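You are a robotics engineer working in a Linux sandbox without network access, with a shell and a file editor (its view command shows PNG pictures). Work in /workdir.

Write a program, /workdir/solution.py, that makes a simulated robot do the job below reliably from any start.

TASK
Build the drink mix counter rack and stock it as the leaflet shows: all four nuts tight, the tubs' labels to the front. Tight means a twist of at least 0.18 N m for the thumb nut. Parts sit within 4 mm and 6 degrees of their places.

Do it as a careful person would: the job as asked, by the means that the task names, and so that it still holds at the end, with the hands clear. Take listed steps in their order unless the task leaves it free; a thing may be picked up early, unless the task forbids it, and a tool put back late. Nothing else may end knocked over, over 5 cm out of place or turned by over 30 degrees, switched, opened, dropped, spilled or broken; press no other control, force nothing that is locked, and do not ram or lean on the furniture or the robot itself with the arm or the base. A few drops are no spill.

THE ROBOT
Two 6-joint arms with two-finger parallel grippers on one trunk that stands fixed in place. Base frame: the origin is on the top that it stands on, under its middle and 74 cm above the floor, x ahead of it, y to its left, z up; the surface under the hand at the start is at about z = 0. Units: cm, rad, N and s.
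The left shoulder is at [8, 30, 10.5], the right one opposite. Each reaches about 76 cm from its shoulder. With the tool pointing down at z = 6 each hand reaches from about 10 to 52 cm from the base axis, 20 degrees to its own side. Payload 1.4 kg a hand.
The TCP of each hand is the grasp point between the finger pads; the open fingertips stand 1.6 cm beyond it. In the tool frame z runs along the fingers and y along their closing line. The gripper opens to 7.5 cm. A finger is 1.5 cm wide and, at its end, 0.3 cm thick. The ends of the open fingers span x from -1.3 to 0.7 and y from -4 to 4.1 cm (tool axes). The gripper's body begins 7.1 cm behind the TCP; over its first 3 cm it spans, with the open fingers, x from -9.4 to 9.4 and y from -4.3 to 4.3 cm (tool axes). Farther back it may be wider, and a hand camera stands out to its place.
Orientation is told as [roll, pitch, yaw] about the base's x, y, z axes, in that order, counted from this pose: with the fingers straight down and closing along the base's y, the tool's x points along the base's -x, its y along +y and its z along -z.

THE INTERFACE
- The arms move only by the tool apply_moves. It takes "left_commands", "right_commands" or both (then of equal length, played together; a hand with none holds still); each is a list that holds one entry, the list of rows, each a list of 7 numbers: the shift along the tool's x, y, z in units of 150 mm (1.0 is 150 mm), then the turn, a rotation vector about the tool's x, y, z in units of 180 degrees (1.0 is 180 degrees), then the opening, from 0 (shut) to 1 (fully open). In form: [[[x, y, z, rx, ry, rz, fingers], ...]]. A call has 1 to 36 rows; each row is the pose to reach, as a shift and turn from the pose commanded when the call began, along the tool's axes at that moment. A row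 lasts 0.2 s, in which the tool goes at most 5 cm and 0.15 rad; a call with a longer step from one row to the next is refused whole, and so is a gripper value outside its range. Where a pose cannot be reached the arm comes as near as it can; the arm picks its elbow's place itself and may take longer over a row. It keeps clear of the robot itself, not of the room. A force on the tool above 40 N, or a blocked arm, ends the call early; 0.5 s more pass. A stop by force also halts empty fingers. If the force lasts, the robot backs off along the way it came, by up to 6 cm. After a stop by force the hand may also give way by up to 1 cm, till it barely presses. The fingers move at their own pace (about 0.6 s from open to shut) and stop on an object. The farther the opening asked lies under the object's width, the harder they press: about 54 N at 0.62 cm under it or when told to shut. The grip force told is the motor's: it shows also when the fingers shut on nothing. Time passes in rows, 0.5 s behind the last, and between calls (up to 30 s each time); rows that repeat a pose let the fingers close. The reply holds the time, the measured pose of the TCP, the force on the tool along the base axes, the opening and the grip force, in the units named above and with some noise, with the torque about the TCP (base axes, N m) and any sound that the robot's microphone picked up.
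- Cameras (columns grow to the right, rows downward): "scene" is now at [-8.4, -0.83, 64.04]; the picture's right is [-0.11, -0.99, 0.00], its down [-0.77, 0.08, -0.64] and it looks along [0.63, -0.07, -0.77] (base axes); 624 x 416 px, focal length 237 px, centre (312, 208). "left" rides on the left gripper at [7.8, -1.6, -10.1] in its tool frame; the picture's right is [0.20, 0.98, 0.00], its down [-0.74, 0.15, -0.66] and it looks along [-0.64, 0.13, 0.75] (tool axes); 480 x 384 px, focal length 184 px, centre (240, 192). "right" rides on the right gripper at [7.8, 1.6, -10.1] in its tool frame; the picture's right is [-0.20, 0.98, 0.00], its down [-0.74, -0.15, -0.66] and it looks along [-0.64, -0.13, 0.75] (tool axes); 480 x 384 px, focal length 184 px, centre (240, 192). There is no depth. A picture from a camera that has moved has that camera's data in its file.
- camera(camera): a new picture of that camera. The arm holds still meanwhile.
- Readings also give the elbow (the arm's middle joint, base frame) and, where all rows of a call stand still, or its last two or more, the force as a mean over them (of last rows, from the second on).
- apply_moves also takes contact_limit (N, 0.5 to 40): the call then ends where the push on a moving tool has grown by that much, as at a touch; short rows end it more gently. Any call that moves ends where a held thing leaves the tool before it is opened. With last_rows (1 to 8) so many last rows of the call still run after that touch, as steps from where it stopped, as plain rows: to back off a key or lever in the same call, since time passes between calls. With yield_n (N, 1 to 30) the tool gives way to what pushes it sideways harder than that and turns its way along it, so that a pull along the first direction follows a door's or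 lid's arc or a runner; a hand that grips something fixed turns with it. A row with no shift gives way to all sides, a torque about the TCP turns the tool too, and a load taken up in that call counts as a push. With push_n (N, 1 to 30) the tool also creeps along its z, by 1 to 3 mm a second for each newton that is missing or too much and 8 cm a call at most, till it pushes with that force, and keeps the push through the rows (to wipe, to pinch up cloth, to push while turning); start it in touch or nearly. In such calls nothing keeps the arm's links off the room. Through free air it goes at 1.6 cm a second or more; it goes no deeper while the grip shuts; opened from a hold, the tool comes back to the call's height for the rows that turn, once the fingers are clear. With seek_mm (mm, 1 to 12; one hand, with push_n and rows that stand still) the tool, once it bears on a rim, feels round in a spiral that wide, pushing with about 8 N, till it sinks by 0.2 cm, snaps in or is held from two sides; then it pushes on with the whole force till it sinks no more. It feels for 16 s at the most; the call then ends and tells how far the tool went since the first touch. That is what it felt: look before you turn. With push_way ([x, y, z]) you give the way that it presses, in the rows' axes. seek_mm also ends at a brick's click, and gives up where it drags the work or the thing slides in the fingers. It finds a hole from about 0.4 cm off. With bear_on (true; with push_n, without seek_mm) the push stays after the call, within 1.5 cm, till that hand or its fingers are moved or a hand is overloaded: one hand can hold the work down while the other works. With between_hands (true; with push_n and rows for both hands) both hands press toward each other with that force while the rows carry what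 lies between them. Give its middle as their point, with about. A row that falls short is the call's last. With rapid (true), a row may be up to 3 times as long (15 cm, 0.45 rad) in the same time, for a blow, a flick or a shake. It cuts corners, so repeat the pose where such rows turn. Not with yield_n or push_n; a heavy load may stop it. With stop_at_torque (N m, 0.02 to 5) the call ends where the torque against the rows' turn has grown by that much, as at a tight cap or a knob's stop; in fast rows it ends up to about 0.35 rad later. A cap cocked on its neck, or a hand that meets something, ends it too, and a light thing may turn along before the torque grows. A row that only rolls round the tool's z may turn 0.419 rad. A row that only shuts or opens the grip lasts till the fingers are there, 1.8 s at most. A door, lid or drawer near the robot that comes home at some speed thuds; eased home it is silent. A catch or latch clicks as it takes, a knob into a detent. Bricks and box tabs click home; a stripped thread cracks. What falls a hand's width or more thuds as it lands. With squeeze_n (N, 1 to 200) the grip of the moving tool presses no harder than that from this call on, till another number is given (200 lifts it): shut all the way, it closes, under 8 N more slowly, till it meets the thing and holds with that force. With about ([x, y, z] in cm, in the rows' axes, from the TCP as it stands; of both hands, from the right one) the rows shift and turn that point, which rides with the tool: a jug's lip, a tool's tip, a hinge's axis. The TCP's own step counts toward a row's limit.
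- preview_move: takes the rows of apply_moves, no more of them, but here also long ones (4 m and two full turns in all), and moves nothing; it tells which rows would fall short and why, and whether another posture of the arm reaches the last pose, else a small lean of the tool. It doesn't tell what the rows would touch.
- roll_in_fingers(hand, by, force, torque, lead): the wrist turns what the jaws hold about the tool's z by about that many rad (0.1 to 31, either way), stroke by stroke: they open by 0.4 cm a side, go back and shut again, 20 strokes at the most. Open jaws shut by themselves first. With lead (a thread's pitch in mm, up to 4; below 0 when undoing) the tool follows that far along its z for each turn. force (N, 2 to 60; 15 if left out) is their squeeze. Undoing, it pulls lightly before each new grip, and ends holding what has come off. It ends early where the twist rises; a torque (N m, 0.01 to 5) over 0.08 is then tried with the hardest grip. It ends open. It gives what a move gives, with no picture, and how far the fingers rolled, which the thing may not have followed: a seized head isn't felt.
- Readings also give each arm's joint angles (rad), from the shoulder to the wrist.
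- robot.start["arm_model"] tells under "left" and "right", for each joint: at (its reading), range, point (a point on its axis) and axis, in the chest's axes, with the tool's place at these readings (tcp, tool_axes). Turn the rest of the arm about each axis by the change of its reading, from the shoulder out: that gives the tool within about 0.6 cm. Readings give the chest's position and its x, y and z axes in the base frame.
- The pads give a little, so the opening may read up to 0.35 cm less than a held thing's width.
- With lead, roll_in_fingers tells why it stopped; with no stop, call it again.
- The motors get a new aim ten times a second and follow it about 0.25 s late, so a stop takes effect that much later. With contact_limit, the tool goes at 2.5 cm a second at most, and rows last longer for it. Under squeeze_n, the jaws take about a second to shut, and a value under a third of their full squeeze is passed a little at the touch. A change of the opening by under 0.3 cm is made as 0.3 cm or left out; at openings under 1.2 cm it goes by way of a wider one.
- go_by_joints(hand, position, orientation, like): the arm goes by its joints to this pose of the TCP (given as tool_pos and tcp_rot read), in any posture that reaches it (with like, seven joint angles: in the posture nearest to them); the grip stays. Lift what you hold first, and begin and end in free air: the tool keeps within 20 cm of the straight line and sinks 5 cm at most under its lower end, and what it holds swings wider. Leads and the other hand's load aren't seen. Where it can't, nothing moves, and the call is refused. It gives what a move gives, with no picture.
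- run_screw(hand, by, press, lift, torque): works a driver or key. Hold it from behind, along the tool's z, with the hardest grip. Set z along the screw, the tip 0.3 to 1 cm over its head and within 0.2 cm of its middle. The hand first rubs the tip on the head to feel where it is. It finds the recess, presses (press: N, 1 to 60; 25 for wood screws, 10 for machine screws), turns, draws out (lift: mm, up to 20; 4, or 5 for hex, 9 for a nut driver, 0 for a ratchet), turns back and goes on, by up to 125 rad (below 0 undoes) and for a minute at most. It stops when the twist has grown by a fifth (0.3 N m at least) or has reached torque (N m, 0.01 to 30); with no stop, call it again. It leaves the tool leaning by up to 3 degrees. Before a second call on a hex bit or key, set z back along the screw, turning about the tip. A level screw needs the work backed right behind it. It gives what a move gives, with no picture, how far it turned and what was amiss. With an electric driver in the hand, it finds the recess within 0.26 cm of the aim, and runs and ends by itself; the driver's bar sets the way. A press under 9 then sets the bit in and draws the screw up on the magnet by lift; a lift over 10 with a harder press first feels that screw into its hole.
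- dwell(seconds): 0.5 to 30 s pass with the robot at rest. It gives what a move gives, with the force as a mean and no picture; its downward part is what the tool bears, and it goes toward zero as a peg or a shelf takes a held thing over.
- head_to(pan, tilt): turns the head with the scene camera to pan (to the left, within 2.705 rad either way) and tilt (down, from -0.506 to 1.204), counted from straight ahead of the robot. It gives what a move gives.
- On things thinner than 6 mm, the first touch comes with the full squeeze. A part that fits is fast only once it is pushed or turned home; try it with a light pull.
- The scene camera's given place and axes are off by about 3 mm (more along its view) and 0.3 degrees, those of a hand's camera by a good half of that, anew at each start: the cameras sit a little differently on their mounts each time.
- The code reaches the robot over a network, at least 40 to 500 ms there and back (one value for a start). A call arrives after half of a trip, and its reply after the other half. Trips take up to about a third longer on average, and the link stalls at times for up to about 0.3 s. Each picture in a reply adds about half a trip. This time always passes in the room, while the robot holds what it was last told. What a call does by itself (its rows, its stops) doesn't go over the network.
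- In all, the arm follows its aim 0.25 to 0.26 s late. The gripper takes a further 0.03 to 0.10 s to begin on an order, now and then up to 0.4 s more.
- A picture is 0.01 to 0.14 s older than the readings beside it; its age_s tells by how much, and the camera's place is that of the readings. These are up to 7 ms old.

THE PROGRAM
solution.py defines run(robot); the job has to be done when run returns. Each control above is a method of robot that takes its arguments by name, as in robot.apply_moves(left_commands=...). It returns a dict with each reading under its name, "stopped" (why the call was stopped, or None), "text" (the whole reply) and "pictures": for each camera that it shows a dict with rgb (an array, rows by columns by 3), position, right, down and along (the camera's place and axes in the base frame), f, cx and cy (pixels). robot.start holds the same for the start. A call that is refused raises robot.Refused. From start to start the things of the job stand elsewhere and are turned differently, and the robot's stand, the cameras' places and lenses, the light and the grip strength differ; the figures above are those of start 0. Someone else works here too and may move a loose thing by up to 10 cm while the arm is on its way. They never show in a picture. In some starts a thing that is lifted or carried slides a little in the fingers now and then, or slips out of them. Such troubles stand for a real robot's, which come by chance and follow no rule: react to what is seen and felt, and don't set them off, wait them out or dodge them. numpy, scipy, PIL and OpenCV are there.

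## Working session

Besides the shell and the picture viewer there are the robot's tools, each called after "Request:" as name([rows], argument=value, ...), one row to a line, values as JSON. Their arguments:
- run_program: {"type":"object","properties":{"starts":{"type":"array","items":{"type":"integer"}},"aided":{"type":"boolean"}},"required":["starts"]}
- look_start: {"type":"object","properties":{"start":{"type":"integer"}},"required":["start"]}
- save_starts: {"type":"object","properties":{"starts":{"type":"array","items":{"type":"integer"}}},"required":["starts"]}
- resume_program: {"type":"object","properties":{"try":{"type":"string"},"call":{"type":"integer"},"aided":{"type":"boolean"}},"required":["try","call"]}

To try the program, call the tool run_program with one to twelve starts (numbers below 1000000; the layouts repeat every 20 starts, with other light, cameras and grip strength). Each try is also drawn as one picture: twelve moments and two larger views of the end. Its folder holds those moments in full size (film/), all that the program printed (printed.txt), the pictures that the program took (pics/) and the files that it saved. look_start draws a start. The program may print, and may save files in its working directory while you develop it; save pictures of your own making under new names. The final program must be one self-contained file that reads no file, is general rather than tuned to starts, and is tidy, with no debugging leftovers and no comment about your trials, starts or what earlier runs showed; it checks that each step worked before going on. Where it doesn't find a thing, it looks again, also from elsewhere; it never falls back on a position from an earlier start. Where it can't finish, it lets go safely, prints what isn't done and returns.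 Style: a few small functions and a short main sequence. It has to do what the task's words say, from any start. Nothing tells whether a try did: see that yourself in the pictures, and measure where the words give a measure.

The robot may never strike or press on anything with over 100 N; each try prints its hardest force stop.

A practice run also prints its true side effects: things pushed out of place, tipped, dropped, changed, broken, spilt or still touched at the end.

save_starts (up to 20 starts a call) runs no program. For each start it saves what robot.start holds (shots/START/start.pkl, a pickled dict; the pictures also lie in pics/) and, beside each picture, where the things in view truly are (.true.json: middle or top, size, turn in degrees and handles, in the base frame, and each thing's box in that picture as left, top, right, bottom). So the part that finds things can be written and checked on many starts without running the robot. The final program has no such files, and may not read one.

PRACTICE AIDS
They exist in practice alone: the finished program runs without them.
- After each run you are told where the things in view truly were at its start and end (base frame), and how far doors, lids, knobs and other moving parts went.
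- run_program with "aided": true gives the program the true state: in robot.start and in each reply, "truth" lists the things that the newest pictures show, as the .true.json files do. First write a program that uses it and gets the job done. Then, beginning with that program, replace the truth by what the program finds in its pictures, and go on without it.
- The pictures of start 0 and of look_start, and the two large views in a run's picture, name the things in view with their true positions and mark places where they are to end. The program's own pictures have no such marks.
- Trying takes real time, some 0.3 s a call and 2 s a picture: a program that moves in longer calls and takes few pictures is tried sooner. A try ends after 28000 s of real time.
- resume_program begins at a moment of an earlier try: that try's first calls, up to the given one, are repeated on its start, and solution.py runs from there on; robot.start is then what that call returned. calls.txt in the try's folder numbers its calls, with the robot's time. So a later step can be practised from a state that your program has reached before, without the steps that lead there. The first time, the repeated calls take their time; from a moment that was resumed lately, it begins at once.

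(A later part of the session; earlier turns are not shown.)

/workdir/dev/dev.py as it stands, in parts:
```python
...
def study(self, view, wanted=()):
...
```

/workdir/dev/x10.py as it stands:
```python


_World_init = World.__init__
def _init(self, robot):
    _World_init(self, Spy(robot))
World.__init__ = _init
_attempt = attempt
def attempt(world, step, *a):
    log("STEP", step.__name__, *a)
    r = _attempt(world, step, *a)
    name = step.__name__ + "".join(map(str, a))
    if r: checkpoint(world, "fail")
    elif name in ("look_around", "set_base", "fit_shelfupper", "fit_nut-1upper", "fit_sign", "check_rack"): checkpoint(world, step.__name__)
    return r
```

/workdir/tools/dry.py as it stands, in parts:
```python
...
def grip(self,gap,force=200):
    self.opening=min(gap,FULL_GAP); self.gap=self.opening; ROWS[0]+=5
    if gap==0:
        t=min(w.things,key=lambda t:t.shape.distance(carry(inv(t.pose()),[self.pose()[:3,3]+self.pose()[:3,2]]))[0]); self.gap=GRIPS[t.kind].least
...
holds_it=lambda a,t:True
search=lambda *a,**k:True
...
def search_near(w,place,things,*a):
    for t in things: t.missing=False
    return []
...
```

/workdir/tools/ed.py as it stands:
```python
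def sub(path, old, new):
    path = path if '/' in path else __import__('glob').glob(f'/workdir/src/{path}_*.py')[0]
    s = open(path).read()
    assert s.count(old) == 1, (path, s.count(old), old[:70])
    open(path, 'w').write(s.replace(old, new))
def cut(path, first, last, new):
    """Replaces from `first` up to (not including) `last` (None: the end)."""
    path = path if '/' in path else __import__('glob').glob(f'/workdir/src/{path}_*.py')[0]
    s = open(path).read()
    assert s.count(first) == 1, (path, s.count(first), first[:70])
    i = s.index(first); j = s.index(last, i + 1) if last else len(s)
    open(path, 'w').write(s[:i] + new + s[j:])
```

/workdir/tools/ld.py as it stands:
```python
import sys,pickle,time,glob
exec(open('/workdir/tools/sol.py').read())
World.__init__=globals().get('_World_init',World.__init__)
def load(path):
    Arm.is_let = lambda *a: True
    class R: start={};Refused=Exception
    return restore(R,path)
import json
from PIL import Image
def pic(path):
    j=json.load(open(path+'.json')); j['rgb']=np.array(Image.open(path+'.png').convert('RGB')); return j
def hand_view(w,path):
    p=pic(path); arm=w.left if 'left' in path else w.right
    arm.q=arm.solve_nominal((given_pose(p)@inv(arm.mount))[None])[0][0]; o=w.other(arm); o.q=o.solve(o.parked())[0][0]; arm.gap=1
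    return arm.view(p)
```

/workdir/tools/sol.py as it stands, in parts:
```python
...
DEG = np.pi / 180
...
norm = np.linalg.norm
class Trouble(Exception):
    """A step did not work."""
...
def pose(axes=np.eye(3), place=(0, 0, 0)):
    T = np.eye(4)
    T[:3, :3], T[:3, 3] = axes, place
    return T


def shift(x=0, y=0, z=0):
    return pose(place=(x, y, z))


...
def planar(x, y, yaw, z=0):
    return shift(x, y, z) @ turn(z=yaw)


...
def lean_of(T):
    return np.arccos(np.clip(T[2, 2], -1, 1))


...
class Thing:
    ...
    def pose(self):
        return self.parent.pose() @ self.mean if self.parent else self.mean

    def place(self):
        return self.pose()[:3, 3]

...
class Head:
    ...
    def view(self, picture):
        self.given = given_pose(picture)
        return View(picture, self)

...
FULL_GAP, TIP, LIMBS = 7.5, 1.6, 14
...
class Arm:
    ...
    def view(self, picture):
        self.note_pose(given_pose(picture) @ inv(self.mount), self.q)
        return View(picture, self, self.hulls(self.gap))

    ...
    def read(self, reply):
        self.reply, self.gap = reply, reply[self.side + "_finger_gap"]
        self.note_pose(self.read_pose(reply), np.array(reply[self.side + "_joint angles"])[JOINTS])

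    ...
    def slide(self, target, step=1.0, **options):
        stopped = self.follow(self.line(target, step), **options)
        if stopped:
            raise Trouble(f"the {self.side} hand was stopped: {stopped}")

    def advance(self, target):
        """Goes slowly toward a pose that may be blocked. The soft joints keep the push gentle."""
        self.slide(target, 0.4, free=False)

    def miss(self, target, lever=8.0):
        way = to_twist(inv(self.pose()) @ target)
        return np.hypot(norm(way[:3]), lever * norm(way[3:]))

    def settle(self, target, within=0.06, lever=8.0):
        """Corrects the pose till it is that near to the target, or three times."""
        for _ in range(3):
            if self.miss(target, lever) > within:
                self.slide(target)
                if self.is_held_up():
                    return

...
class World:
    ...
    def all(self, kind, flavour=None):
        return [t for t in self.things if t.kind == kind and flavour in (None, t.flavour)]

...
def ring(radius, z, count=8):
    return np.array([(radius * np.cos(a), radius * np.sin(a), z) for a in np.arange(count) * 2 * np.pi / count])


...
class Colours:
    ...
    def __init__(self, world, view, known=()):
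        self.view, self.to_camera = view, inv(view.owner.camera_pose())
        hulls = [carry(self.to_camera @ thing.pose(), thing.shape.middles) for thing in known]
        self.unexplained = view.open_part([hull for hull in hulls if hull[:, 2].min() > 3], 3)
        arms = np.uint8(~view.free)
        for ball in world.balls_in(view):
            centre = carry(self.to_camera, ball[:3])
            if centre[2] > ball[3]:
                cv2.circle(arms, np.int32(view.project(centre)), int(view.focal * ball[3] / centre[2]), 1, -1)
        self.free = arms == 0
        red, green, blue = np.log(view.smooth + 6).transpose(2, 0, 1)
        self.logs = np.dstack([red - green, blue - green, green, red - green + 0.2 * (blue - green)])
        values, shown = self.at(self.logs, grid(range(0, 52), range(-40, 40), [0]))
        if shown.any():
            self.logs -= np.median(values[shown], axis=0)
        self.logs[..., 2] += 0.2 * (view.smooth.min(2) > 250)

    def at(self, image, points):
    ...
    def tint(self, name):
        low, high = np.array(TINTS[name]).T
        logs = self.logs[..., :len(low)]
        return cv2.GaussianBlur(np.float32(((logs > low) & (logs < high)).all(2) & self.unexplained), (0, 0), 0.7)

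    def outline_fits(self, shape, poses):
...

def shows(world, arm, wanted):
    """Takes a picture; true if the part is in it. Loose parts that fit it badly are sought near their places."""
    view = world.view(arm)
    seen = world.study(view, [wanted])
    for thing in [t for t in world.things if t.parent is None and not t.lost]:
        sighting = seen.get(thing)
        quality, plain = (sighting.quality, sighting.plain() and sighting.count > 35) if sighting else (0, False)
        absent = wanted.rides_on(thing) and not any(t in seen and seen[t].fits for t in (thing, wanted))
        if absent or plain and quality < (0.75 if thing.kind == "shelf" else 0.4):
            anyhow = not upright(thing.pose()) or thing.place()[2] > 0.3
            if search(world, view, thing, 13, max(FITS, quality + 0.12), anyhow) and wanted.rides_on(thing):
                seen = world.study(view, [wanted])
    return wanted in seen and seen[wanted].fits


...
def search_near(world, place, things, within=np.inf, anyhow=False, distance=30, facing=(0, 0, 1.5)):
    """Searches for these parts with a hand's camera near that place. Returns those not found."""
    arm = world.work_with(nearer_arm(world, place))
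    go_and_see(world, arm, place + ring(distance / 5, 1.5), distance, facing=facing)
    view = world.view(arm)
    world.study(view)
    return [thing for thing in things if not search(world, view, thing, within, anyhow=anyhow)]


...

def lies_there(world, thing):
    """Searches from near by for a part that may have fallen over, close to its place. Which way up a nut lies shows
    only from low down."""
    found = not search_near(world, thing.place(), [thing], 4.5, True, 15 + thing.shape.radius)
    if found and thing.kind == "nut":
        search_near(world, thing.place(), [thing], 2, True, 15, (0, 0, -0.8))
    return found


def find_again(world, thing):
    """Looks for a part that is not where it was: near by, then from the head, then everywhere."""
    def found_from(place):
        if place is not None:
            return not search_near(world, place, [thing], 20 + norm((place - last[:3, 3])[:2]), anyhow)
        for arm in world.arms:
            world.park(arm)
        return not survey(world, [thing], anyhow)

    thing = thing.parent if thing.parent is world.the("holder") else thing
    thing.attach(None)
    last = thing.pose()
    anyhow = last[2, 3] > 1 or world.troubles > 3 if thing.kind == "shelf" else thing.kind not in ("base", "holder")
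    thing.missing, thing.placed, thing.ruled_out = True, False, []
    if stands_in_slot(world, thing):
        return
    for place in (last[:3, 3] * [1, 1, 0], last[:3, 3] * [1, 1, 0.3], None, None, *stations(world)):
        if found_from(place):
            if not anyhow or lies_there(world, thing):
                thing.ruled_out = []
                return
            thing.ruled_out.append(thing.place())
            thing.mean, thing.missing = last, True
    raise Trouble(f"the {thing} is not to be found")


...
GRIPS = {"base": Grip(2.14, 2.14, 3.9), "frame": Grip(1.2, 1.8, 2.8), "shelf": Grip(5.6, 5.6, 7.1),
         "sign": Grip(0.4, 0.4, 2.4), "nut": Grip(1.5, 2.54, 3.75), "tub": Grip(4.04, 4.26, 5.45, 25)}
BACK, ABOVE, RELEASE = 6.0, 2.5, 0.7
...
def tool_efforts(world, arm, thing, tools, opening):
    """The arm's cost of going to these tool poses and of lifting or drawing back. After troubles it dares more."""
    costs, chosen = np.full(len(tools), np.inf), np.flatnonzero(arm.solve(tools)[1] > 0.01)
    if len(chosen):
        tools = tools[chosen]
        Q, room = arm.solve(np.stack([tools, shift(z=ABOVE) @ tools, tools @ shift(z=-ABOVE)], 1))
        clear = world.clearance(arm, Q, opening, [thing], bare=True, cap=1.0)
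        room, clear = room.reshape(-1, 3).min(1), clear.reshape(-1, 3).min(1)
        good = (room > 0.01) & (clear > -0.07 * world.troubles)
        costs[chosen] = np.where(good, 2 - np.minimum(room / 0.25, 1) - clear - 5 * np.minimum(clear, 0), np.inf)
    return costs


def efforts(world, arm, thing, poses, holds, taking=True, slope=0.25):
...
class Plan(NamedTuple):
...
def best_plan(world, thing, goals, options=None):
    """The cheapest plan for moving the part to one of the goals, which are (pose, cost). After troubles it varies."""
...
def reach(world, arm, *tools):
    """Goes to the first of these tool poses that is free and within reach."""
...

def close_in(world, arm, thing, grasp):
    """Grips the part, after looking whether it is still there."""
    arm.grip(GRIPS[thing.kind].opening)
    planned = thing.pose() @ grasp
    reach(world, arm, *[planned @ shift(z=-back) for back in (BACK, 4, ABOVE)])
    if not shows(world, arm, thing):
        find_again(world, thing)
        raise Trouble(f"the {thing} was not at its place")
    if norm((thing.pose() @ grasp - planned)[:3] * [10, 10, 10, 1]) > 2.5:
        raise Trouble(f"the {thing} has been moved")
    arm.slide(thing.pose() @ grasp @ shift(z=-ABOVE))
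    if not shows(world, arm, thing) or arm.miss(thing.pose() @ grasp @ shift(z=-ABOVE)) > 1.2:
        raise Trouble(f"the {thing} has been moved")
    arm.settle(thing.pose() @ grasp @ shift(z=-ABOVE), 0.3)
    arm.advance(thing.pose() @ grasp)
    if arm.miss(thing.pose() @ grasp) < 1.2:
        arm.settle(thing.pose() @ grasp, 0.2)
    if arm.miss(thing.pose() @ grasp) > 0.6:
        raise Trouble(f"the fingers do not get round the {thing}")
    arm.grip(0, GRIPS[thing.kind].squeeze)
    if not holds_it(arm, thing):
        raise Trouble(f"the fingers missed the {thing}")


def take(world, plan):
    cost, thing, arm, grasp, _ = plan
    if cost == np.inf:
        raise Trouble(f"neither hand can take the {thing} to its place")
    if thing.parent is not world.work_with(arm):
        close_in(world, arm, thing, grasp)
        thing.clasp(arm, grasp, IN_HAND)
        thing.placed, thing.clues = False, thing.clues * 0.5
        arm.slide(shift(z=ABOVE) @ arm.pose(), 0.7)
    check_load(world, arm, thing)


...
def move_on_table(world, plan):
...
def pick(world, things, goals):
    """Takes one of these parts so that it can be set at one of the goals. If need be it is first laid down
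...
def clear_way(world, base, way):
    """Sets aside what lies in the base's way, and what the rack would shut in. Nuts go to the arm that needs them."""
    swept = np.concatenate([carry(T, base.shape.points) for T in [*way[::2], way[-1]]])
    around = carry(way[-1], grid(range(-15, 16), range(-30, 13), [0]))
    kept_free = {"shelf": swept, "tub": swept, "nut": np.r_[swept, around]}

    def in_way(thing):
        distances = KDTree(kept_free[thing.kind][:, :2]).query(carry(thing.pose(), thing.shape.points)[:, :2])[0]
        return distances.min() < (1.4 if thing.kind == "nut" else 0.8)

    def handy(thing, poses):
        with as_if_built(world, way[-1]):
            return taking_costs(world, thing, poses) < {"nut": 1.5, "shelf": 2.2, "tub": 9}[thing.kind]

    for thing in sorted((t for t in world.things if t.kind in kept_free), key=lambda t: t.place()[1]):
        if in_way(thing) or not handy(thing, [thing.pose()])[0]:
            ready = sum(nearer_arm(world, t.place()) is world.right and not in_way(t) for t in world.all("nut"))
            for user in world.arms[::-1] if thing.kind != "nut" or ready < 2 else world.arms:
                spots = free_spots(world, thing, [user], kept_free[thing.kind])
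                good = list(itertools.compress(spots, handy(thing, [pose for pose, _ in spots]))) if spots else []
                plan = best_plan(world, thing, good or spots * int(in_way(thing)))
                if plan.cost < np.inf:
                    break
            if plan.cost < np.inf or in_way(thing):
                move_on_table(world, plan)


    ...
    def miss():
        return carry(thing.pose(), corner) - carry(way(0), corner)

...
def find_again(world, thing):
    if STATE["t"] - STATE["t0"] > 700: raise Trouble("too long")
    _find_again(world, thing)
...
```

```bash
cd /workdir; sed -n '/^class Arm/,$p' src/c_arm.py
```

```text
class Arm:
    """An arm's kinematics, its calibration and its moves.

    The calibration is: the twists of its foot and of its camera's mount, and for each joint an offset, sag by
    gravity's torque, play taken up by gravity, play taken up by the last motion, and a passing remainder.
    """
    FOOT, MOUNT, TERMS, PASSING = slice(0, 6), slice(6, 12), slice(12, 42), slice(36, 42)
    REMAINDER = np.array([0.06, 0.04, 0.04, 0.08, 0.08, 0.1]) * DEG

    def __init__(self, robot, belief, side):
        self.robot, self.belief, self.side, self.sign = robot, belief, side, 1 if side == "left" else -1
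        start = robot.start
        model, chest = start["arm_model"][side], pose(np.array(start["chest axes"]).T, start["chest position"])
        self.home, self.limits = np.array(model["at"])[JOINTS], np.array(model["range"])[JOINTS]
        self.pivots = carry(chest, model["point"])[JOINTS]
        self.axes = np.array(model["axis"])[JOINTS] @ chest[:3, :3].T
        self.axes /= norm(self.axes, axis=1)[:, None]
        self.screws = np.zeros((6, 4, 4))
        for screw, axis, pivot in zip(self.screws, self.axes, self.pivots):
            screw[:3, :3], screw[:3, 3] = cross_matrix(axis), np.cross(pivot, axis)
        self.tool = chest @ pose(Rotation.from_matrix(np.array(model["tool_axes"]).T).as_matrix(), model["tcp"])
        self.lens = Lens(start["pictures"][side])
        self.mount = inv(self.read_pose(start)) @ given_pose(start["pictures"][side])
        self.mean = np.zeros(42)
        self.slots = belief.join(self, np.r_[
            spread((1.2, 0.8, 0.5), (0.6, 0.8, 0.3)), spread(0.18, 0.2), np.array([1, 1, 1.2, 2.5, 2, 4]) * DEG,
            np.array([0, 0.1, 0.15, 0.8, 1, 0]) * DEG, np.array([0, 0, 0, 0.15, 0.15, 0]) * DEG,
            np.array([0.1, 0.02, 0.02, 0.03, 0.04, 0.06]) * DEG, self.REMAINDER])
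        self.q, self.lead, self.drift, self.friction = self.home, np.zeros(6), np.zeros(6), FRICTION
        self.opening, self.held = FULL_GAP, None
        self.read(start)

    # kinematics

    def links(self, Q):
        """For each row of joint angles, how each link has moved from home."""
        angle = (np.atleast_2d(Q) - self.home)[..., None, None]
        moves = np.eye(4) + np.sin(angle) * self.screws + (1 - np.cos(angle)) * (self.screws @ self.screws)
        for k in range(1, 6):
            moves[:, k] = moves[:, k - 1] @ moves[:, k]
        return moves

    def nominal(self, Q):
        return self.links(Q)[:, 5] @ self.tool

    def joint_lines(self, moves):
        turned = moves[..., :3, :3]
        return ((turned @ self.pivots[..., None])[..., 0] + moves[..., :3, 3], (turned @ self.axes[..., None])[..., 0])

    def error_terms(self, Q, drift=0.0):
        """What the joints' five kinds of error are proportional to."""
        moves = self.links(Q)
        points, axes = self.joint_lines(moves)
        masses = np.stack([(points[:, 1] + points[:, 2]) / 2, (points[:, 2] + points[:, 3]) / 2, points[:, 3],
                           points[:, 4], (moves[:, 5] @ self.tool @ [0, 0, -10, 1])[:, :3]], 1)
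        borne = np.triu(np.ones((6, 5)), -1) * [1.3, 1.0, 0.4, 0.4, 0.7]
        levers = borne @ masses - borne.sum(1)[:, None] * points
        torque = (np.cross(levers, [0, 0, -0.098]) * axes).sum(2)
        ones = np.ones_like(torque)
        return np.stack([ones, torque, np.tanh(torque / 0.1), ones * drift, ones], 1)

    def joint_errors(self, Q, drift=0.0):
        return (self.error_terms(Q, drift) * self.mean[self.TERMS].reshape(5, 6)).sum(1)

    def foot(self):
        at = shift(*self.pivots[0])
        return at @ from_twist(self.mean[self.FOOT]) @ inv(at)

    def true_links(self, Q, drift=0.0):
        return self.foot() @ self.links(Q + self.joint_errors(Q, drift))

    def poses(self, Q, drift=0.0):
        return self.true_links(np.atleast_2d(Q), drift)[:, 5] @ self.tool

    def pose(self):
        return self.poses(self.q, self.drift)[0]

    def jacobian(self):
        J = np.zeros((6, 42))
        points, axes = self.joint_lines(self.true_links(self.q, self.drift))
        by_joint = np.r_[np.cross(points[0], axes[0]).T, axes[0].T]
        J[:, self.FOOT] = adjoint(self.foot() @ shift(*self.pivots[0]))
        J[:, self.TERMS] = np.tile(by_joint, 5) * self.error_terms(self.q, self.drift).ravel()
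        whole = np.zeros((6, len(self.belief.cov)))
        whole[:, self.slots] = J
        return whole

    def true_mount(self):
        return self.mount @ from_twist(self.mean[self.MOUNT])

    def camera_pose(self):
        return self.pose() @ self.true_mount()

    def camera_jacobian(self):
        J = self.jacobian()
        J[:, self.slots[self.MOUNT]] = adjoint(self.camera_pose())
        return J

    def nudge(self, change):
        self.mean = self.mean + change

    def solve_nominal(self, targets, seed=None):
        """Joint angles for the nominal arm, and whether they reach the targets."""
        if seed is None:
            wrist = targets[:, :2, 3] - 17 * targets[:, :2, 2] - self.pivots[0, :2]
            bearing = np.arctan2(wrist[:, 1], wrist[:, 0])
            Q = np.tile([0, 0.3, 1.5, 1.0, np.pi / 2, 0], (len(targets), 1))
            Q[:, 0] = bearing * self.axes[0, 2]
            Q[:, 5] = wrap(np.arctan2(-targets[:, 0, 1], targets[:, 1, 1]) - bearing) * self.sign
        else:
            Q = np.tile(seed, (len(targets), 1))
        for _ in range(18):
            moves = self.links(Q)
            T, (points, axes) = moves[:, 5] @ self.tool, self.joint_lines(moves)
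            miss = np.c_[targets[:, :3, 3] - T[:, :3, 3],
                         15 * Rotation.from_matrix(targets[:, :3, :3] @ T[:, :3, :3].transpose(0, 2, 1)).as_rotvec()]
            if abs(miss).max() < 1e-4:
                break
            J = np.concatenate([np.cross(axes, T[:, None, :3, 3] - points), 15 * axes], 2)
            step = np.linalg.solve(J @ J.transpose(0, 2, 1) + 0.05 * np.eye(6), J @ miss[..., None])[..., 0]
            Q = Q + step / np.maximum(1, abs(step).max(1, keepdims=True) / 0.5)
        return wrap(Q), abs(miss).max(1) < 0.02

    def solve(self, targets, seed=None):
        """Motor angles for true tool poses, and each one's room to the joints' ends (below 0: out of reach)."""
        Q, reached = self.solve_nominal(inv(self.foot()) @ np.reshape(targets, (-1, 4, 4)), seed)
        Q = Q - self.joint_errors(Q - self.joint_errors(Q))
        return Q, np.where(reached, self.room(Q), -1)

    def room(self, Q):
        """How far the joints are from their ends, and from postures that are stretched or lean back too far."""
        Q = np.atleast_2d(Q)
        low, high = self.limits.T + [[0, 0, 0.5, 0, 0.42, 0], [0, 0, 0, 0, -0.42, 0]]
        wrist = self.joint_lines(self.links(Q * [0, 1, 1, 1, 1, 1]))[0][:, 3, 0] - self.pivots[0, 0]
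        return np.minimum(np.minimum(Q - low, high - Q).min(1), wrist / 20)

    def bearing(self, place):
        return np.arctan2(place[1] - self.pivots[0, 1], place[0] - self.pivots[0, 0])

    def lifted(self, T, up, tip):
        """The tool pose raised by `up` and tipped away from the shoulder, which gives the wrist more room."""
        bearing = turn(z=self.bearing(T[:3, 3]))
        return shift(*T[:3, 3] + [0, 0, up]) @ bearing @ turn(y=-tip) @ inv(bearing) @ pose(T[:3, :3])

    def raised(self, q):
        """Some motor angles that lift the hand from these."""
        T = self.poses(q)[0]
        Q, room = self.solve([self.lifted(T, up, tip * up) for up in (3, 6, 10, 15) for tip in (0, 0.02, 0.045)], q)
        return Q[room > 0]

    def parked(self):
        return self.ahead(self.sign * 97 * DEG, 42, 29, 55 * DEG)

    def is_parked(self):
        return self.miss(self.parked()) < 8

    def ahead(self, bearing, reach, height, pitch):
        """A pose in the arm's own plane."""
        place = self.pivots[0, :2] + reach * np.array([np.cos(bearing), np.sin(bearing)])
        return pointing((*place, height), bearing, pitch)

    def balls(self, Q, gap):
        """Balls (x, y, z, radius) that stand for the arm, for each row of angles. The fingers' come last."""
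        moves = self.true_links(np.atleast_2d(Q))
        points, axes = self.joint_lines(moves)
        shoulder, elbow, wrist, motor = points[:, 1], points[:, 2], points[:, 3], points[:, 4]
        forearm = elbow + moves[:, 2, :3, :3] @ self.forearm_offset()
        limbs = [(shoulder + t * (elbow - shoulder), 4.2) for t in (0, 0.25, 0.5, 0.75)] + [(elbow, 5.5)]
        limbs += [(forearm + t * (wrist - forearm), 4.0) for t in (0, 0.2, 0.4, 0.6, 0.8, 1)]
        out = axes[:, 4] * self.sign
        limbs += [(motor + 0.5 * out, 3.3), (motor + 2.8 * out, 3.8), ((motor + wrist) / 2 + 1.7 * out, 2.7)]
        fingers = FINGER_BALLS + [0, gap / 2, 0, 0]
        hand = np.r_[BODY_BALLS, [(*carry(self.mount, (0, 0, -1.2)), 1.9)], fingers, fingers * [1, -1, 1, 1]]
        T = moves[:, 5] @ self.tool
        centres = np.concatenate([np.stack([p for p, _ in limbs], 1),
                                  hand[:, :3] @ T[:, :3, :3].transpose(0, 2, 1) + T[:, None, :3, 3]], 1)
        radii = np.r_[[r for _, r in limbs], hand[:, 3]]
        return np.concatenate([centres, np.broadcast_to(radii[:, None], (len(T), len(radii), 1))], 2)

    def as_read(self, Q, balls):
        """Where the robot, going by its readings, takes these balls to be."""
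        return balls + (self.nominal(Q) - self.poses(Q))[:, None, :, 3]

    def own_gaps(self, Q, balls):
        """For each row, about how far the balls are from where the robot refuses to go."""
        as_read = self.as_read(Q, balls[:, 5:])
        gaps = TRUNK.distance(as_read[..., :3].reshape(-1, 3)).reshape(len(balls), -1) - as_read[..., 3]
        return np.minimum(gaps.min(1) - 1.6, ball_gaps(balls[:, LIMBS:], balls[:, :5]) - 0.8)

    def outlines(self, Q, balls):
        """What the other arm has to keep clear of: some of the balls, and the same as the robot has them."""
        as_read = self.as_read(Q, balls)
        as_read[..., 3] += np.where(np.isin(np.arange(balls.shape[1]), ELBOW), 1.4, -0.4)
        return balls[:, OUTLINE], as_read[:, OUTLINE]

    def is_let(self, T, gap):
        """Whether the robot lets the tool come to this pose, and a little farther. Near its body, it is asked."""
        Q = self.solve([T @ shift(z=-8), T @ shift(z=0.6)])[0]
        if self.own_gaps(Q, self.balls(Q, gap))[1] > 1.5:
            return True
        rows = [[*row[:6], gap / FULL_GAP] for row in self.rows([*np.linspace(self.q, Q[0], 10), Q[1]])]
        text = self.robot.preview_move(**{self.side + "_commands": [rows]})["text"]
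        return not ("robot's body" in text and "no clear posture" in text)

    def forearm_offset(self):
        """The forearm begins 6 cm beside the elbow's axis."""
        along = self.pivots[3] - self.pivots[2]
        return carry(turn(*self.axes[2] * -76 * DEG), 6 * along / norm(along))

    def hulls(self, gap):
        """The gripper as its own camera sees it."""
        finger = FINGER_HULL + [0, gap / 2, 0]
        return [carry(inv(self.true_mount()), hull) for hull in (finger, finger * [1, -1, 1], BODY_HULL)]

    def view(self, picture):
        self.note_pose(given_pose(picture) @ inv(self.mount), self.q)
        return View(picture, self, self.hulls(self.gap))

    # readings

    def read_pose(self, reply):
        axes = Rotation.from_euler("xyz", reply[self.side + "_tcp_rot"]).as_matrix()
        return pose(axes, reply[self.side + "_tool_pos"]) @ DOWN

    def read(self, reply):
        self.reply, self.gap = reply, reply[self.side + "_finger_gap"]
        self.note_pose(self.read_pose(reply), np.array(reply[self.side + "_joint angles"])[JOINTS])

    def note_pose(self, T, seed):
        q = self.solve_nominal(T[None], seed)[0][0]
        went, self.q = q - self.q, q
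        self.lead = self.lead - went
        self.drift = np.clip(self.drift + went / (0.1 * DEG), -1, 1)
        keep = np.exp(-0.02 - abs(went).max() / 0.1)
        self.mean = np.r_[self.mean[:36], self.mean[self.PASSING] * keep]
        self.belief.loosen(self.slots[self.PASSING], self.REMAINDER * np.sqrt(1 - keep ** 2), keep)

    # moves

    def rows(self, aims):
        origin = inv(self.nominal(self.q + self.lead)[0])
        return [[*map(float, to_twist(origin @ T) / ([15] * 3 + [np.pi] * 3)), self.opening / FULL_GAP]
                for T in self.nominal(aims)]

    def send(self, aims, **options):
        return move({self: aims}, **options)

    def follow(self, path, free=True, **options):
        """Goes through the motor angles of the path, a row each, leading each joint by its friction."""
        aims, start, last, lead = [], self.q, self.q, self.lead
        for q in path:
            going = abs(q - last) > 0.025 * DEG
            lead = np.where(going, np.sign(q - last) * self.friction, lead)
            last = np.where(going, q, last)
            aims.append(last + lead)
        for rows in np.array_split(np.array(aims), (len(aims) + 29) // 30):
            stopped = self.send(rows, **options)
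            if stopped:
                return stopped
        if free and not self.is_held_up():
            behind = np.clip(np.sign(lead) * (last - self.q), -0.5 * DEG, 0.5 * DEG) * (abs(last - start) > DEG)
            self.lead, self.friction = lead, np.clip(self.friction + 0.08 * behind, 0.1 * DEG, 1.0 * DEG)
        return None

    def is_held_up(self):
        return abs(self.lead).max() > 2 * DEG and norm(self.reply[self.side + "_ft_force"]) > 14

    def travel(self, corners, speed):
        """Goes along straight lines in joint space at `speed` cm a row, gently stopping at each corner."""
        path = []
        for start, end in zip([self.q, *corners], corners):
            T = self.nominal(np.linspace(start, end, 30))
            turns = (Rotation.from_matrix(T[:-1, :3, :3]).inv() * Rotation.from_matrix(T[1:, :3, :3])).magnitude()
            effort = np.r_[0, np.cumsum(np.maximum(norm(np.diff(T[:, :3, 3], axis=0), axis=1) / speed, turns / 0.115))]
            count = int(effort[-1]) + 3
            pace = np.minimum(1, np.minimum(np.arange(1, count + 1), np.arange(count, 0, -1)) / 2.5)
            parts = np.interp(np.cumsum(pace) / pace.sum() * effort[-1], effort, np.linspace(0, 1, 30))
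            path += [*(start + np.outer(parts, end - start)), end]
        return self.follow(path)

    def along(self, poses):
        """Motor angles for a chain of true poses that begins near the present one."""
        Q, room = self.solve(np.r_[[self.pose()], poses], None if len(poses) > 12 else self.q)
        if room[-1] < -0.03:
            raise Trouble(f"the {self.side} hand cannot reach that far")
        return Q[1:] + (self.q - Q[0])

    def line(self, target, step=1.0, turn_step=0.1):
        """Motor angles along the straight way to a true pose."""
        here = self.pose()
        way = to_twist(inv(here) @ target)
        count = int(max(norm(way[:3]) / step, norm(way[3:]) / turn_step)) + 1
        return self.along([between(here, target, k / count) for k in range(1, count + 1)])

    def slide(self, target, step=1.0, **options):
        stopped = self.follow(self.line(target, step), **options)
        if stopped:
            raise Trouble(f"the {self.side} hand was stopped: {stopped}")

    def advance(self, target):
        """Goes slowly toward a pose that may be blocked. The soft joints keep the push gentle."""
        self.slide(target, 0.4, free=False)

    def miss(self, target, lever=8.0):
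        way = to_twist(inv(self.pose()) @ target)
        return np.hypot(norm(way[:3]), lever * norm(way[3:]))

    def settle(self, target, within=0.06, lever=8.0):
        """Corrects the pose till it is that near to the target, or three times."""
        for _ in range(3):
            if self.miss(target, lever) > within:
                self.slide(target)
                if self.is_held_up():
                    return

    def grip(self, gap, force=200):
        self.opening = min(gap, FULL_GAP)
        self.send([self.q + self.lead], squeeze_n=force)


def move(aims, **options):
    """One call in which each arm gets a row for each of its sets of angles. Returns why it was stopped, or None."""
    jump = max(abs(rows[0] - arm.q - arm.lead).max() for arm, rows in aims.items())
    aims = {arm: np.r_[np.linspace(arm.q + arm.lead, rows[0], int(jump / 0.03) + 2)[1:-1][:36 - len(rows)], rows]
            if jump > 0.05 else np.array(rows) for arm, rows in aims.items()}
    robot, short = next(iter(aims)).robot, False
    reply = robot.apply_moves(**{arm.side + "_commands": [arm.rows(rows)] for arm, rows in aims.items()}, **options)
    for arm, rows in aims.items():
        arm.lead = rows[-1] - arm.q
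        arm.read(reply)
        if reply["stopped"] or "push_n" in options or OUT_OF_REACH in reply["text"]:
            short |= abs(arm.lead).max() > 3 * DEG
            arm.lead = np.zeros(6)
    return reply["stopped"] or (OUT_OF_REACH if short and OUT_OF_REACH in reply["text"] else None)
```

```bash
cd /workdir; ls tools; for r in 050_start2110 050_start2108 050_start2103 050_start2102 050_start2118; do echo == $r; grep "STEP set_nut\|plan \|TROUBLE\|DROPPED" runs/$r/dev.txt | grep -v "on purpose\|plan site" | cut -c1-110 | tr -s ' ' | sed 's/array//' | head -34; done
```

```text
b1.py
b2.py
b3.py
b4.py
b5.py
b6.py
b7.py
bench.sh
build.sh
dry.py
dryall.sh
drybase.py
e1.py
e2.py
e3.py
e4.py
ed.py
explib.py
final.sh
kin.py
layouts.py
ld.py
lg.sh
models0.py
mont.py
ortho.py
refit.py
showlog.py
sol.py
t1.py
t10.py
t11.py
t12.py
t13.py
t14.py
t15.py
t16.py
t17.py
t18.py
t19.py
t2.py
t20.py
t21.py
t22.py
t23.py
t24.py
t25.py
t26.py
t3.py
t30.py
t31.py
t32.py
t33.py
t34.py
t35.py
t36.py
t4.py
t40.py
t41.py
t5.py
t50.py
t51.py
t52.py
t53.py
t54.py
t55.py
t6.py
t60.py
t61.py
t62.py
t63.py
t64.py
t65.py
t66.py
t7.py
t70.py
t71.py
t72.py
t73.py
t74.py
t75.py
t76.py
t77.py
t78.py
t79.py
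t8.py
t80.py
t81.py
t9.py
tr.sh
tuberr.py
tuberr2.py
tubrel.py
tubs.py
vis0.py
vis1.py
zoom.py
== 050_start2110
[130 320s] plan 0.17 ('left', 40)
[166 383s] plan 0.0 ('left', 30)
[202 449s] plan 0.56 ('left', 0)
[240 533s] plan 0.89 ('right', 10)
[282 616s] STEP set_nut 1 lower
[282 616s] plan 1.04 ('left', 10)
[295 653s] DROPPED nut 7/45 [21.59 26.09 7.6 ] 0.0
[302 668s] plan 1.07 ('left', 10)
[323 707s] STEP set_nut -1 lower
[323 707s] plan 0.69 ('left', 0)
[336 744s] DROPPED nut 41/47 [14.99 13.26 10.96] 0.0
[343 760s] plan 1.03 ('left', 0)
[354 785s] DROPPED nut 6/14 [13.98 16.09 11.26] 0.0
[361 804s] plan 0.81 ('left', 0)
[381 844s] STEP set_nut 1 upper
[382 844s] plan inf staging 9.82 ('left', ([26. , 27.38, 1.5 ]), 180)
[402 912s] plan inf staging 9.81 ('left', ([26. , 27.38, 1.5 ]), 180)
[421 960s] plan inf staging 6.46 ('left', ([26. , 27.38, 1.6 ]), 104)
[430 990s] TROUBLE set_nut the fingers do not get round the nut 
[433 992s] plan inf staging 6.96 ('left', ([26. , 27.38, 1.6 ]), 104)
[453 1057s] plan 2.34 ('left', 70)
[479 1103s] STEP set_nut -1 upper
[480 1103s] plan inf staging 11.36 ('right', ([ 38. , -12.62, 1.5 ]), 180)
[494 1164s] TROUBLE set_nut the nut was not at its place 
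[497 1164s] plan inf staging 11.74 ('right', ([ 38. , -12.62, 1.5 ]), 180)
[505 1215s] TROUBLE no viewpoint
[513 1234s] TROUBLE set_nut the nut was not at its place 
[514 1234s] plan inf staging 12.07 ('right', ([38. , 13.38, 1.5 ]), 180)
[522 1270s] TROUBLE set_nut the nut has been moved 
[524 1270s] plan inf staging 12.31 ('left', ([26. , 23.38, 1.5 ]), 180)
[533 1311s] TROUBLE set_nut the left hand was stopped: out of reach 
[537 1313s] plan inf staging 13.17 ('left', ([26. , 23.38, 1.5 ]), 180)
[544 1340s] TROUBLE set_nut the left hand was stopped: out of reach 
[547 1343s] plan inf staging 11.62 ('right', ([38. , 13.38, 1.5 ]), 180)
== 050_start2108
[73 236s] TROUBLE look_around not all parts are to be found 
[152 436s] DROPPED nut 5/24 [ 21.01 -13.85 6.32] 0.0
[217 586s] DROPPED nut 27/37 [20.72 25.83 7.48] 0.0
[249 645s] plan 0.0 ('right', 30)
[292 727s] plan 0.0 ('left', 30)
[338 796s] plan 0.6 ('right', 0)
[376 874s] plan 1.15 ('right', 0)
[416 950s] STEP set_nut 1 lower
[420 950s] plan 0.69 ('right', 0)
[436 1007s] DROPPED nut 64/82 [ 16.92 -12.78 14.75] 0.0
[445 1021s] plan 1.01 ('right', 0)
[469 1066s] STEP set_nut -1 lower
[477 1066s] plan 0.68 ('left', 0)
[501 1114s] STEP set_nut 1 upper
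[502 1114s] plan 1.88 ('right', 40)
[529 1178s] STEP set_nut -1 upper
[529 1178s] plan inf staging inf None
[529 1178s] plan inf None
[548 1242s] TROUBLE set_nut the nut has been moved 
[548 1242s] plan 2.23 ('right', 20)
[558 1257s] TROUBLE set_nut the fingers do not get round the nut 
[559 1259s] plan 4.54 staging 7.36 ('right', ([ 26. , -29.9 , 0.46]), 41)
[559 1259s] plan 4.54 ('right', 31)
[568 1281s] TROUBLE set_nut the fingers do not get round the nut 
[569 1283s] plan inf staging inf None
[569 1283s] plan inf None
[593 1345s] TROUBLE set_nut neither hand can take the nut to its place 
[595 1345s] plan 3.17 ('left', 70)
== 050_start2103
[86 240s] DROPPED nut 1/25 [20.38 7.91 5.46] 0.0
[104 286s] DROPPED nut 9/19 [25.79 19.55 8.2 ] 0.0
[145 371s] plan 0.0 ('right', 30)
[192 448s] plan 0.0 ('left', 30)
[241 527s] plan 0.65 ('right', 0)
[283 615s] plan inf staging 6.17 ('right', ([ 26. , -36.29, 0. ]), 0)
[302 663s] plan 0.87 ('right', 10)
[338 724s] STEP set_nut 1 lower
[338 724s] plan 0.64 ('right', 0)
[362 775s] STEP set_nut -1 lower
[362 775s] plan 0.74 ('left', 0)
[378 820s] DROPPED nut 34/42 [14.79 8.69 10.77] 0.0
[388 856s] plan 1.04 ('right', 0)
[411 914s] STEP set_nut 1 upper
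[411 914s] plan inf staging 5.98 ('left', ([26. , 17.71, 1.6 ]), 104)
[435 998s] plan 1.91 ('right', 40)
[462 1063s] STEP set_nut -1 upper
[462 1063s] plan inf staging inf None
[462 1063s] plan inf None
[464 1083s] TROUBLE set_nut neither hand can take the nut to its place 
[464 1083s] plan inf staging inf None
[464 1083s] plan inf None
[473 1125s] TROUBLE set_nut the nut has been moved 
[474 1125s] plan 1.6 ('left', 0)
== 050_start2102
[50 141s] DROPPED nut 13/28 [ 37.03 -27.96 7.27] 0.0
[118 281s] DROPPED nut 1/17 [21.74 11.99 6.42] 0.0
[208 449s] plan 0.0 ('right', 30)
[245 509s] plan 0.0 ('left', 30)
[290 570s] plan 0.6 ('right', 0)
[339 651s] plan 0.93 ('right', 15)
[380 726s] STEP set_nut 1 lower
[381 726s] plan 0.7 ('right', 0)
[397 763s] DROPPED nut 16/60 [ 31.54 -22.38 12.27] 0.0
[404 775s] plan 0.86 ('right', 0)
[426 809s] STEP set_nut -1 lower
[426 809s] plan 0.7 ('left', 0)
[451 860s] STEP set_nut 1 upper
[451 860s] plan 1.58 ('right', 20)
[476 907s] STEP set_nut -1 upper
[476 907s] plan 1.63 ('left', 20)
== 050_start2118
[51 146s] DROPPED nut 11/27 [27.49 -8.12 7.33] 0.0
[92 224s] DROPPED nut 16/26 [ 36.54 -21.07 7.47] 0.0
[150 328s] plan 0.25 ('left', 45)
[215 420s] plan 0.0 ('left', 30)
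[251 475s] plan 0.57 ('right', 0)
[302 556s] plan 0.93 ('right', 15)
[344 627s] STEP set_nut 1 lower
[345 627s] plan 0.65 ('right', 0)
[359 660s] DROPPED nut 3/56 [ 40.12 -19.51 5.03] 0.0
[366 673s] plan 0.65 ('right', 0)
[388 706s] STEP set_nut -1 lower
[388 706s] plan 0.69 ('left', 0)
[412 751s] STEP set_nut 1 upper
[412 751s] plan 1.44 ('right', 0)
[443 808s] STEP set_nut -1 upper
[443 808s] plan 1.54 ('left', 0)
```

```bash
cd /workdir; cp -r src /tmp/src_050; python3 - <<'E'
exec(open('tools/ed.py').read())
sub('e_find','''        self.logs[..., 2] += 0.2 * (view.smooth.min(2) > 250)
''','''        self.glint = (view.smooth[..., :2].min(2) > 235) & (blue < green - 0.04) & (self.logs[..., 2] > 0.15)
        self.logs[..., 2] += 0.2 * (view.smooth.min(2) > 250)
''')
sub('e_find','''        return cv2.GaussianBlur(np.float32(((logs > low) & (logs < high)).all(2) & self.unexplained), (0, 0), 0.7)
''','''        tinted = ((logs > low) & (logs < high)).all(2) | self.glint & (name == "brass")
        return cv2.GaussianBlur(np.float32(tinted & self.unexplained), (0, 0), 0.7)
''')
cut('f_handle','def lies_there(','def find_again(','''def lies_there(world, thing):
    """Searches from near by for a part that may have fallen over, close to its place. A nut has to show in two looks
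    of three, and which way up it lies shows only from low down."""
    finds, needed = 0, 1 + (thing.kind == "nut")
    for height in (1.5, -0.8, 0.2)[:2 * needed - 1]:
        within = 2.5 if finds else 4.5
        finds += not search_near(world, thing.place(), [thing], within, True, 15 + thing.shape.radius, (0, 0, height))
        if finds == needed:
            return True
    return False


''')
sub('f_handle','place + ring(distance / 5, 1.5), distance','place + ring(min(distance / 5, within / 2), 1.5), distance')
sub('f_handle','''def shows(world, arm, wanted):
    """Takes a picture; true if the part is in it. Loose parts that fit it badly are sought near their places."""''',
'''def shows(world, arm, wanted, or_hidden=False):
    """Takes a picture; true if the part is in it. Loose parts that fit it badly are sought near their places."""''')
sub('f_handle','''    seen = world.study(view, [wanted])
    for thing in [t for''','''    seen = world.study(view, [wanted])
    if or_hidden and (wanted not in seen or seen[wanted].count < 20):
        return True
    for thing in [t for''')
cut('f_handle','def close_in(','def take(','''def close_in(world, arm, thing, grasp):
    """Grips the part, after looking whether it is still there. A grasp that fails is shunned from then on."""
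    def tool(back=0.0):
        return thing.pose() @ grasp @ shift(z=-back)

    arm.grip(GRIPS[thing.kind].opening)
    planned, just_seen = tool(), thing.kind == "nut" and world.troubles > 0
    arm.shunned.append(planned)
    reach(world, arm, tool(BACK), tool(4), tool(ABOVE))
    if not shows(world, arm, thing, just_seen):
        find_again(world, thing)
        raise Trouble(f"the {thing} was not at its place")
    if norm((tool() - planned)[:3] * [10, 10, 10, 1]) > 2.5:
        raise Trouble(f"the {thing} has been moved")
    arm.slide(tool(ABOVE))
    if not shows(world, arm, thing, just_seen) or arm.miss(tool(ABOVE)) > 1.2:
        raise Trouble(f"the {thing} has been moved")
    arm.settle(tool(ABOVE), 0.3)
    with contextlib.suppress(Trouble):
        arm.advance(tool())
        if arm.miss(tool()) < 1.2:
            arm.settle(tool(), 0.2)
    if arm.miss(tool()) > 0.6:
        raise Trouble(f"the fingers do not get round the {thing}")
    arm.grip(0, GRIPS[thing.kind].squeeze)
    if not holds_it(arm, thing):
        raise Trouble(f"the fingers missed the {thing}")
    arm.shunned.pop()


''')
sub('f_handle','''        costs[chosen] = np.where(good, 2 - np.minimum(room / 0.25, 1) - clear - 5 * np.minimum(clear, 0), np.inf)
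''','''        costs[chosen] = np.where(good, 2 - np.minimum(room / 0.25, 1) - clear - 5 * np.minimum(clear, 0), np.inf)
        for failed in arm.shunned:
            costs[chosen] += norm((tools - failed) * [5, 5, 5, 1], axis=(1, 2)) < 3
''')
sub('c_arm','self.opening, self.held = FULL_GAP, None','self.opening, self.held, self.shunned = FULL_GAP, None, []')
sub('g_steps','''                plan = best_plan(world, thing, good or spots * int(in_way(thing)))
                if plan.cost < np.inf:
                    break
            if plan.cost < np.inf or in_way(thing):
                move_on_table(world, plan)
''','''                plan = best_plan(world, thing, good)
                if plan.cost == np.inf and in_way(thing):
                    plan = best_plan(world, thing, spots)
                if plan.cost < np.inf:
                    break
            if plan.cost < np.inf or in_way(thing):
                move_on_table(world, plan if plan.cost < np.inf else pick(world, [thing], spots))
''')
E
grep -n "\.held" src/*.py | head; sed -i 's/for a in world.arms: a.friction = getattr(a, .friction., FRICTION)/for a in world.arms: a.friction = getattr(a, "friction", FRICTION); a.shunned = []/' dev/dev.py; grep -n shunned dev/dev.py; cat tools/dry.py | head -70; cat tools/dryall.sh
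```

```text
src/c_arm.py:67:        self.opening, self.held = FULL_GAP, None
137:    for a in world.arms: a.friction = getattr(a, "friction", FRICTION); a.shunned = []
"""Dry run: perfect perception and execution, to test planning on a saved start."""
import sys,pickle,time,glob,json,os
exec(open('/workdir/tools/sol.py').read())
N=int(sys.argv[1]); VERB=len(sys.argv)>2
start=pickle.load(open(f'/workdir/shots/{N}/start.pkl','rb'))
truth=json.load(open(glob.glob(f'/workdir/shots/{N}/pics/*scene*.true.json')[0]))
truth=truth if isinstance(truth,list) else truth.get('things',truth)
class Refused(Exception): pass
class R: pass
R.start=start; R.Refused=Refused
T0=time.time(); ROWS=[0]; EV=[]
def log(*a):
    s=' '.join(map(str,a))
    if VERB: print(f'{time.time()-T0:.0f}',s)
    if s.startswith(('TROUBLE','drag','move_on_table')) or 'plan' in s: EV.append(s)
World.__init__=_World_init; w=World(R); w.view=lambda a:None; w.study=lambda *a:{}
SEED=int(os.environ.get('SEED',0)); rng=np.random.default_rng(N+100+1000*SEED); RANDOM=np.random.default_rng(SEED)
for a in w.arms:
    a.mean[:3]=np.array([1.4,.35*a.sign,-.3])+rng.normal(size=3)*.3; a.mean[3:6]=rng.normal(size=3)*.5*DEG
    a.mean[12:18]=np.array([0,0,0,2,0,0])*DEG+rng.normal(size=6)*np.array([.6,.6,.6,1.5,1.5,4])*DEG
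expect_parts(w); parts=[t for t in w.things if t.missing]; w.surveyed=True
for k,fl,T,e in truth_list(truth):
    t=next((t for t in parts if t.kind==k and t.flavour==fl and t.missing),None)
    if t: t.mean=planar(*T[:2,3],yaw_of(T)); t.missing=False; t.confirmed=True
h=w.all('holder')[0]
sg=[T for k,fl,T,e in truth_list(truth) if k=='sign'][0]
fr=min([T for k,fl,T,e in truth_list(truth) if k=='frame'],key=lambda T:norm(T[:3,3]-sg[:3,3]))
h.mean=planar(*fr[:2,3],yaw_of(fr)); h.missing=False
if carry(inv(h.mean),sg[:3,3])[0]>0: print('holder flipped?')
if any(t.missing for t in parts): print('missing',[str(t) for t in parts if t.missing])
for t in parts:
    if t.missing: t.missing=False; t.mean=planar(22+rng.random()*8,30+rng.random()*6,0)
find_bounds(w,Colours(w,w.head.view(start['pictures']['scene'])))
def move(aims,**o):
    for a,rows in aims.items(): a.q=np.array(rows[-1])-0; a.lead=np.zeros(6); ROWS[0]+=len(rows)+3
def follow(self,path,free=True,**o):
    self.q=np.array(path[-1]); ROWS[0]+=len(path)+3
Arm.follow=follow
def is_let(self,T,gap):
    Q=self.solve([T@shift(z=.6)])[0]; g=self.own_gaps(Q,self.balls(Q,gap))[0]
    if g<1.5: log('   asked',round(g,2))
    return g>0.5
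Arm.is_let=is_let
def grip(self,gap,force=200):
    self.opening=min(gap,FULL_GAP); self.gap=self.opening; ROWS[0]+=5
    if gap==0:
        t=min(w.things,key=lambda t:t.shape.distance(carry(inv(t.pose()),[self.pose()[:3,3]+self.pose()[:3,2]]))[0]); self.gap=GRIPS[t.kind].least
Arm.grip=grip
holds_it=lambda a,t:True
search=lambda *a,**k:True
shows=lambda w,a,t:True
label_doubt=lambda t:0
def search_near(w,place,things,*a):
    for t in things: t.missing=False
    return []
def drag(w,base,way):
    count,holds=plan_drag(w,base,way); log('drag',count,'of',len(way))
    if count<min(3,len(way)): raise Trouble('the hands cannot slide the base on')
    w.park(w.right)
    for arm,g in zip(w.arms,holds): close_in(w,arm,base,g)
    base.put(None,way[count-1]@planar(*rng.normal(size=3)*[.3,.3,.02]),ON_TABLE)
    for arm,g in zip(w.arms,holds):
        arm.q=arm.solve(base.pose()@g)[0][0]; arm.grip(2.84)
    for arm in w.arms: back_off(w,arm)
def fit_nut(w,side,level):
    nut=w.at('nut',stud(w,side,level)) or set_nut(w,side,level)
    foot=stud(w,side,level)[:3,3]
    arm,pitch,low,high=plan_strokes(w,nut,foot)
    w.work_with(arm).grip(LOOSE_GAP); reach(w,arm,*[nut_tool(foot,pitch,high,t) for t in (3,2.3)])
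    arm.advance(nut_tool(foot,pitch,high)); nut.mean=nut.mean@shift(z=-.55); back_off(w,arm)
#!/bin/bash
cd /workdir; export OMP_NUM_THREADS=1 OPENBLAS_NUM_THREADS=1
echo ${@:-$(seq 0 19)} | tr ' ' '\n' | xargs -P 2 -I{} sh -c 'timeout 280 python3 tools/dry.py {} 2>&1 | grep -v ^checkpoint | tail -n 8 | grep -v "^missing" | cut -c1-220'Traceback (most recent call last):
  File "<stdin>", line 2, in <module>
  File "<string>", line 2, in sub
IndexError: list index out of range
```

```bash
cd /workdir; cat tools/ed.py; diff -r src /tmp/src_050 && echo same; cat tools/build.sh tools/final.sh
```

```text
def sub(path, old, new):
    path = path if '/' in path else __import__('glob').glob(f'/workdir/src/{path}_*.py')[0]
    s = open(path).read()
    assert s.count(old) == 1, (path, s.count(old), old[:70])
    open(path, 'w').write(s.replace(old, new))
def cut(path, first, last, new):
    """Replaces from `first` up to (not including) `last` (None: the end)."""
    path = path if '/' in path else __import__('glob').glob(f'/workdir/src/{path}_*.py')[0]
    s = open(path).read()
    assert s.count(first) == 1, (path, s.count(first), first[:70])
    i = s.index(first); j = s.index(last, i + 1) if last else len(s)
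    open(path, 'w').write(s[:i] + new + s[j:])
same
#!/bin/bash
# build.sh [dev files...] -> solution.py
cd /workdir
cat src/[a-z]_*.py "$@" > solution.py
cp solution.py tools/sol.py
#!/bin/bash
cd /workdir
cat src/[a-z]_*.py | grep -v '^ *log(' > solution.py
python3 -c "compile(open('solution.py').read(),'s','exec')"; grep -n "log(\|traceback" solution.py | grep -v "np.log\|of log"; awk 'length>120' solution.py; wc -l solution.py
```

```bash
cd /workdir; python3 - <<'E'
exec(open('tools/ed.py').read())
sub('e','''        self.logs[..., 2] += 0.2 * (view.smooth.min(2) > 250)
''','''        self.glint = (view.smooth[..., :2].min(2) > 235) & (blue < green - 0.04) & (self.logs[..., 2] > 0.15)
        self.logs[..., 2] += 0.2 * (view.smooth.min(2) > 250)
''')
sub('e','''        return cv2.GaussianBlur(np.float32(((logs > low) & (logs < high)).all(2) & self.unexplained), (0, 0), 0.7)
''','''        tinted = ((logs > low) & (logs < high)).all(2) | self.glint & (name == "brass")
        return cv2.GaussianBlur(np.float32(tinted & self.unexplained), (0, 0), 0.7)
''')
cut('f','def lies_there(','def find_again(','''def lies_there(world, thing):
    """Searches from near by for a part that may have fallen over, close to its place. A nut has to show in two looks
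    of three, and which way up it lies shows only from low down."""
    finds, needed = 0, 1 + (thing.kind == "nut")
    for height in (1.5, -0.8, 0.2)[:2 * needed - 1]:
        within = 2.5 if finds else 4.5
        finds += not search_near(world, thing.place(), [thing], within, True, 15 + thing.shape.radius, (0, 0, height))
        if finds == needed:
            return True
    return False


''')
sub('f','place + ring(distance / 5, 1.5), distance','place + ring(min(distance / 5, within / 2), 1.5), distance')
sub('f','''def shows(world, arm, wanted):
''','''def shows(world, arm, wanted, or_hidden=False):
''')
sub('f','''    seen = world.study(view, [wanted])
    for thing in [t for''','''    seen = world.study(view, [wanted])
    if or_hidden and (wanted not in seen or seen[wanted].count < 20):
        return True
    for thing in [t for''')
cut('f','def close_in(','def take(','''def close_in(world, arm, thing, grasp):
    """Grips the part, after looking whether it is still there. A grasp that fails is shunned from then on."""
    def tool(back=0.0):
        return thing.pose() @ grasp @ shift(z=-back)

    arm.grip(GRIPS[thing.kind].opening)
    planned, may_hide = tool(), thing.kind == "nut" and world.troubles > 0
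    arm.shunned.append(planned)
    reach(world, arm, tool(BACK), tool(4), tool(ABOVE))
    if not shows(world, arm, thing, may_hide):
        find_again(world, thing)
        raise Trouble(f"the {thing} was not at its place")
    if norm((tool() - planned)[:3] * [10, 10, 10, 1]) > 2.5:
        raise Trouble(f"the {thing} has been moved")
    arm.slide(tool(ABOVE))
    if not shows(world, arm, thing, may_hide) or arm.miss(tool(ABOVE)) > 1.2:
        raise Trouble(f"the {thing} has been moved")
    arm.settle(tool(ABOVE), 0.3)
    with contextlib.suppress(Trouble):
        arm.advance(tool())
        if arm.miss(tool()) < 1.2:
            arm.settle(tool(), 0.2)
    if arm.miss(tool()) > 0.6:
        raise Trouble(f"the fingers do not get round the {thing}")
    arm.grip(0, GRIPS[thing.kind].squeeze)
    if not holds_it(arm, thing):
        raise Trouble(f"the fingers missed the {thing}")
    arm.shunned.pop()


''')
sub('f','''        costs[chosen] = np.where(good, 2 - np.minimum(room / 0.25, 1) - clear - 5 * np.minimum(clear, 0), np.inf)
''','''        costs[chosen] = np.where(good, 2 - np.minimum(room / 0.25, 1) - clear - 5 * np.minimum(clear, 0), np.inf)
        for failed in arm.shunned:
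            costs[chosen] += norm((tools - failed) * [5, 5, 5, 1], axis=(1, 2)) < 3
''')
sub('c','self.opening, self.held = FULL_GAP, None','self.opening, self.shunned = FULL_GAP, []')
sub('g','''                plan = best_plan(world, thing, good or spots * int(in_way(thing)))
                if plan.cost < np.inf:
                    break
            if plan.cost < np.inf or in_way(thing):
                move_on_table(world, plan)
''','''                plan = best_plan(world, thing, good)
                if plan.cost == np.inf and in_way(thing):
                    plan = best_plan(world, thing, spots)
                if plan.cost < np.inf:
                    break
            if plan.cost < np.inf or in_way(thing):
                move_on_table(world, plan if plan.cost < np.inf else pick(world, [thing], spots))
''')
E
sed -i 's/^shows=lambda w,a,t:True/shows=lambda *a:True/' tools/dry.py
tools/build.sh dev/dev.py dev/x10.py
cat > tools/t82.py <<'E'
exec(open('/workdir/tools/ld.py').read())
for n in ('074','077','079','081','084'):
  w=load('/workdir/runs/050_start2100/state_fail.pkl')
  nut=min(w.all('nut'),key=lambda t:norm(t.place()-[20.9,-26.5,1]))
  v=hand_view(w,f'/workdir/runs/050_start2100/pics/{n}_right')
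  nut.missing=True; w.study(v); nut.mean=planar(16.5,-46.5,0)
  print(n,search(w,v,nut,25,anyhow=True),nut.place(),round(lean_of(nut.pose())/DEG))
E
python3 tools/t82.py
```

```text
074 True [ 16.59 -46.51   0.  ] 0
077 True [ 16.53 -46.47   0.01] 0
079 True [ 16.45 -46.46   0.  ] 0
081 True [ 16.54 -46.53  -0.  ] 0
084 False [ 16.5 -46.5   0. ] 0
```

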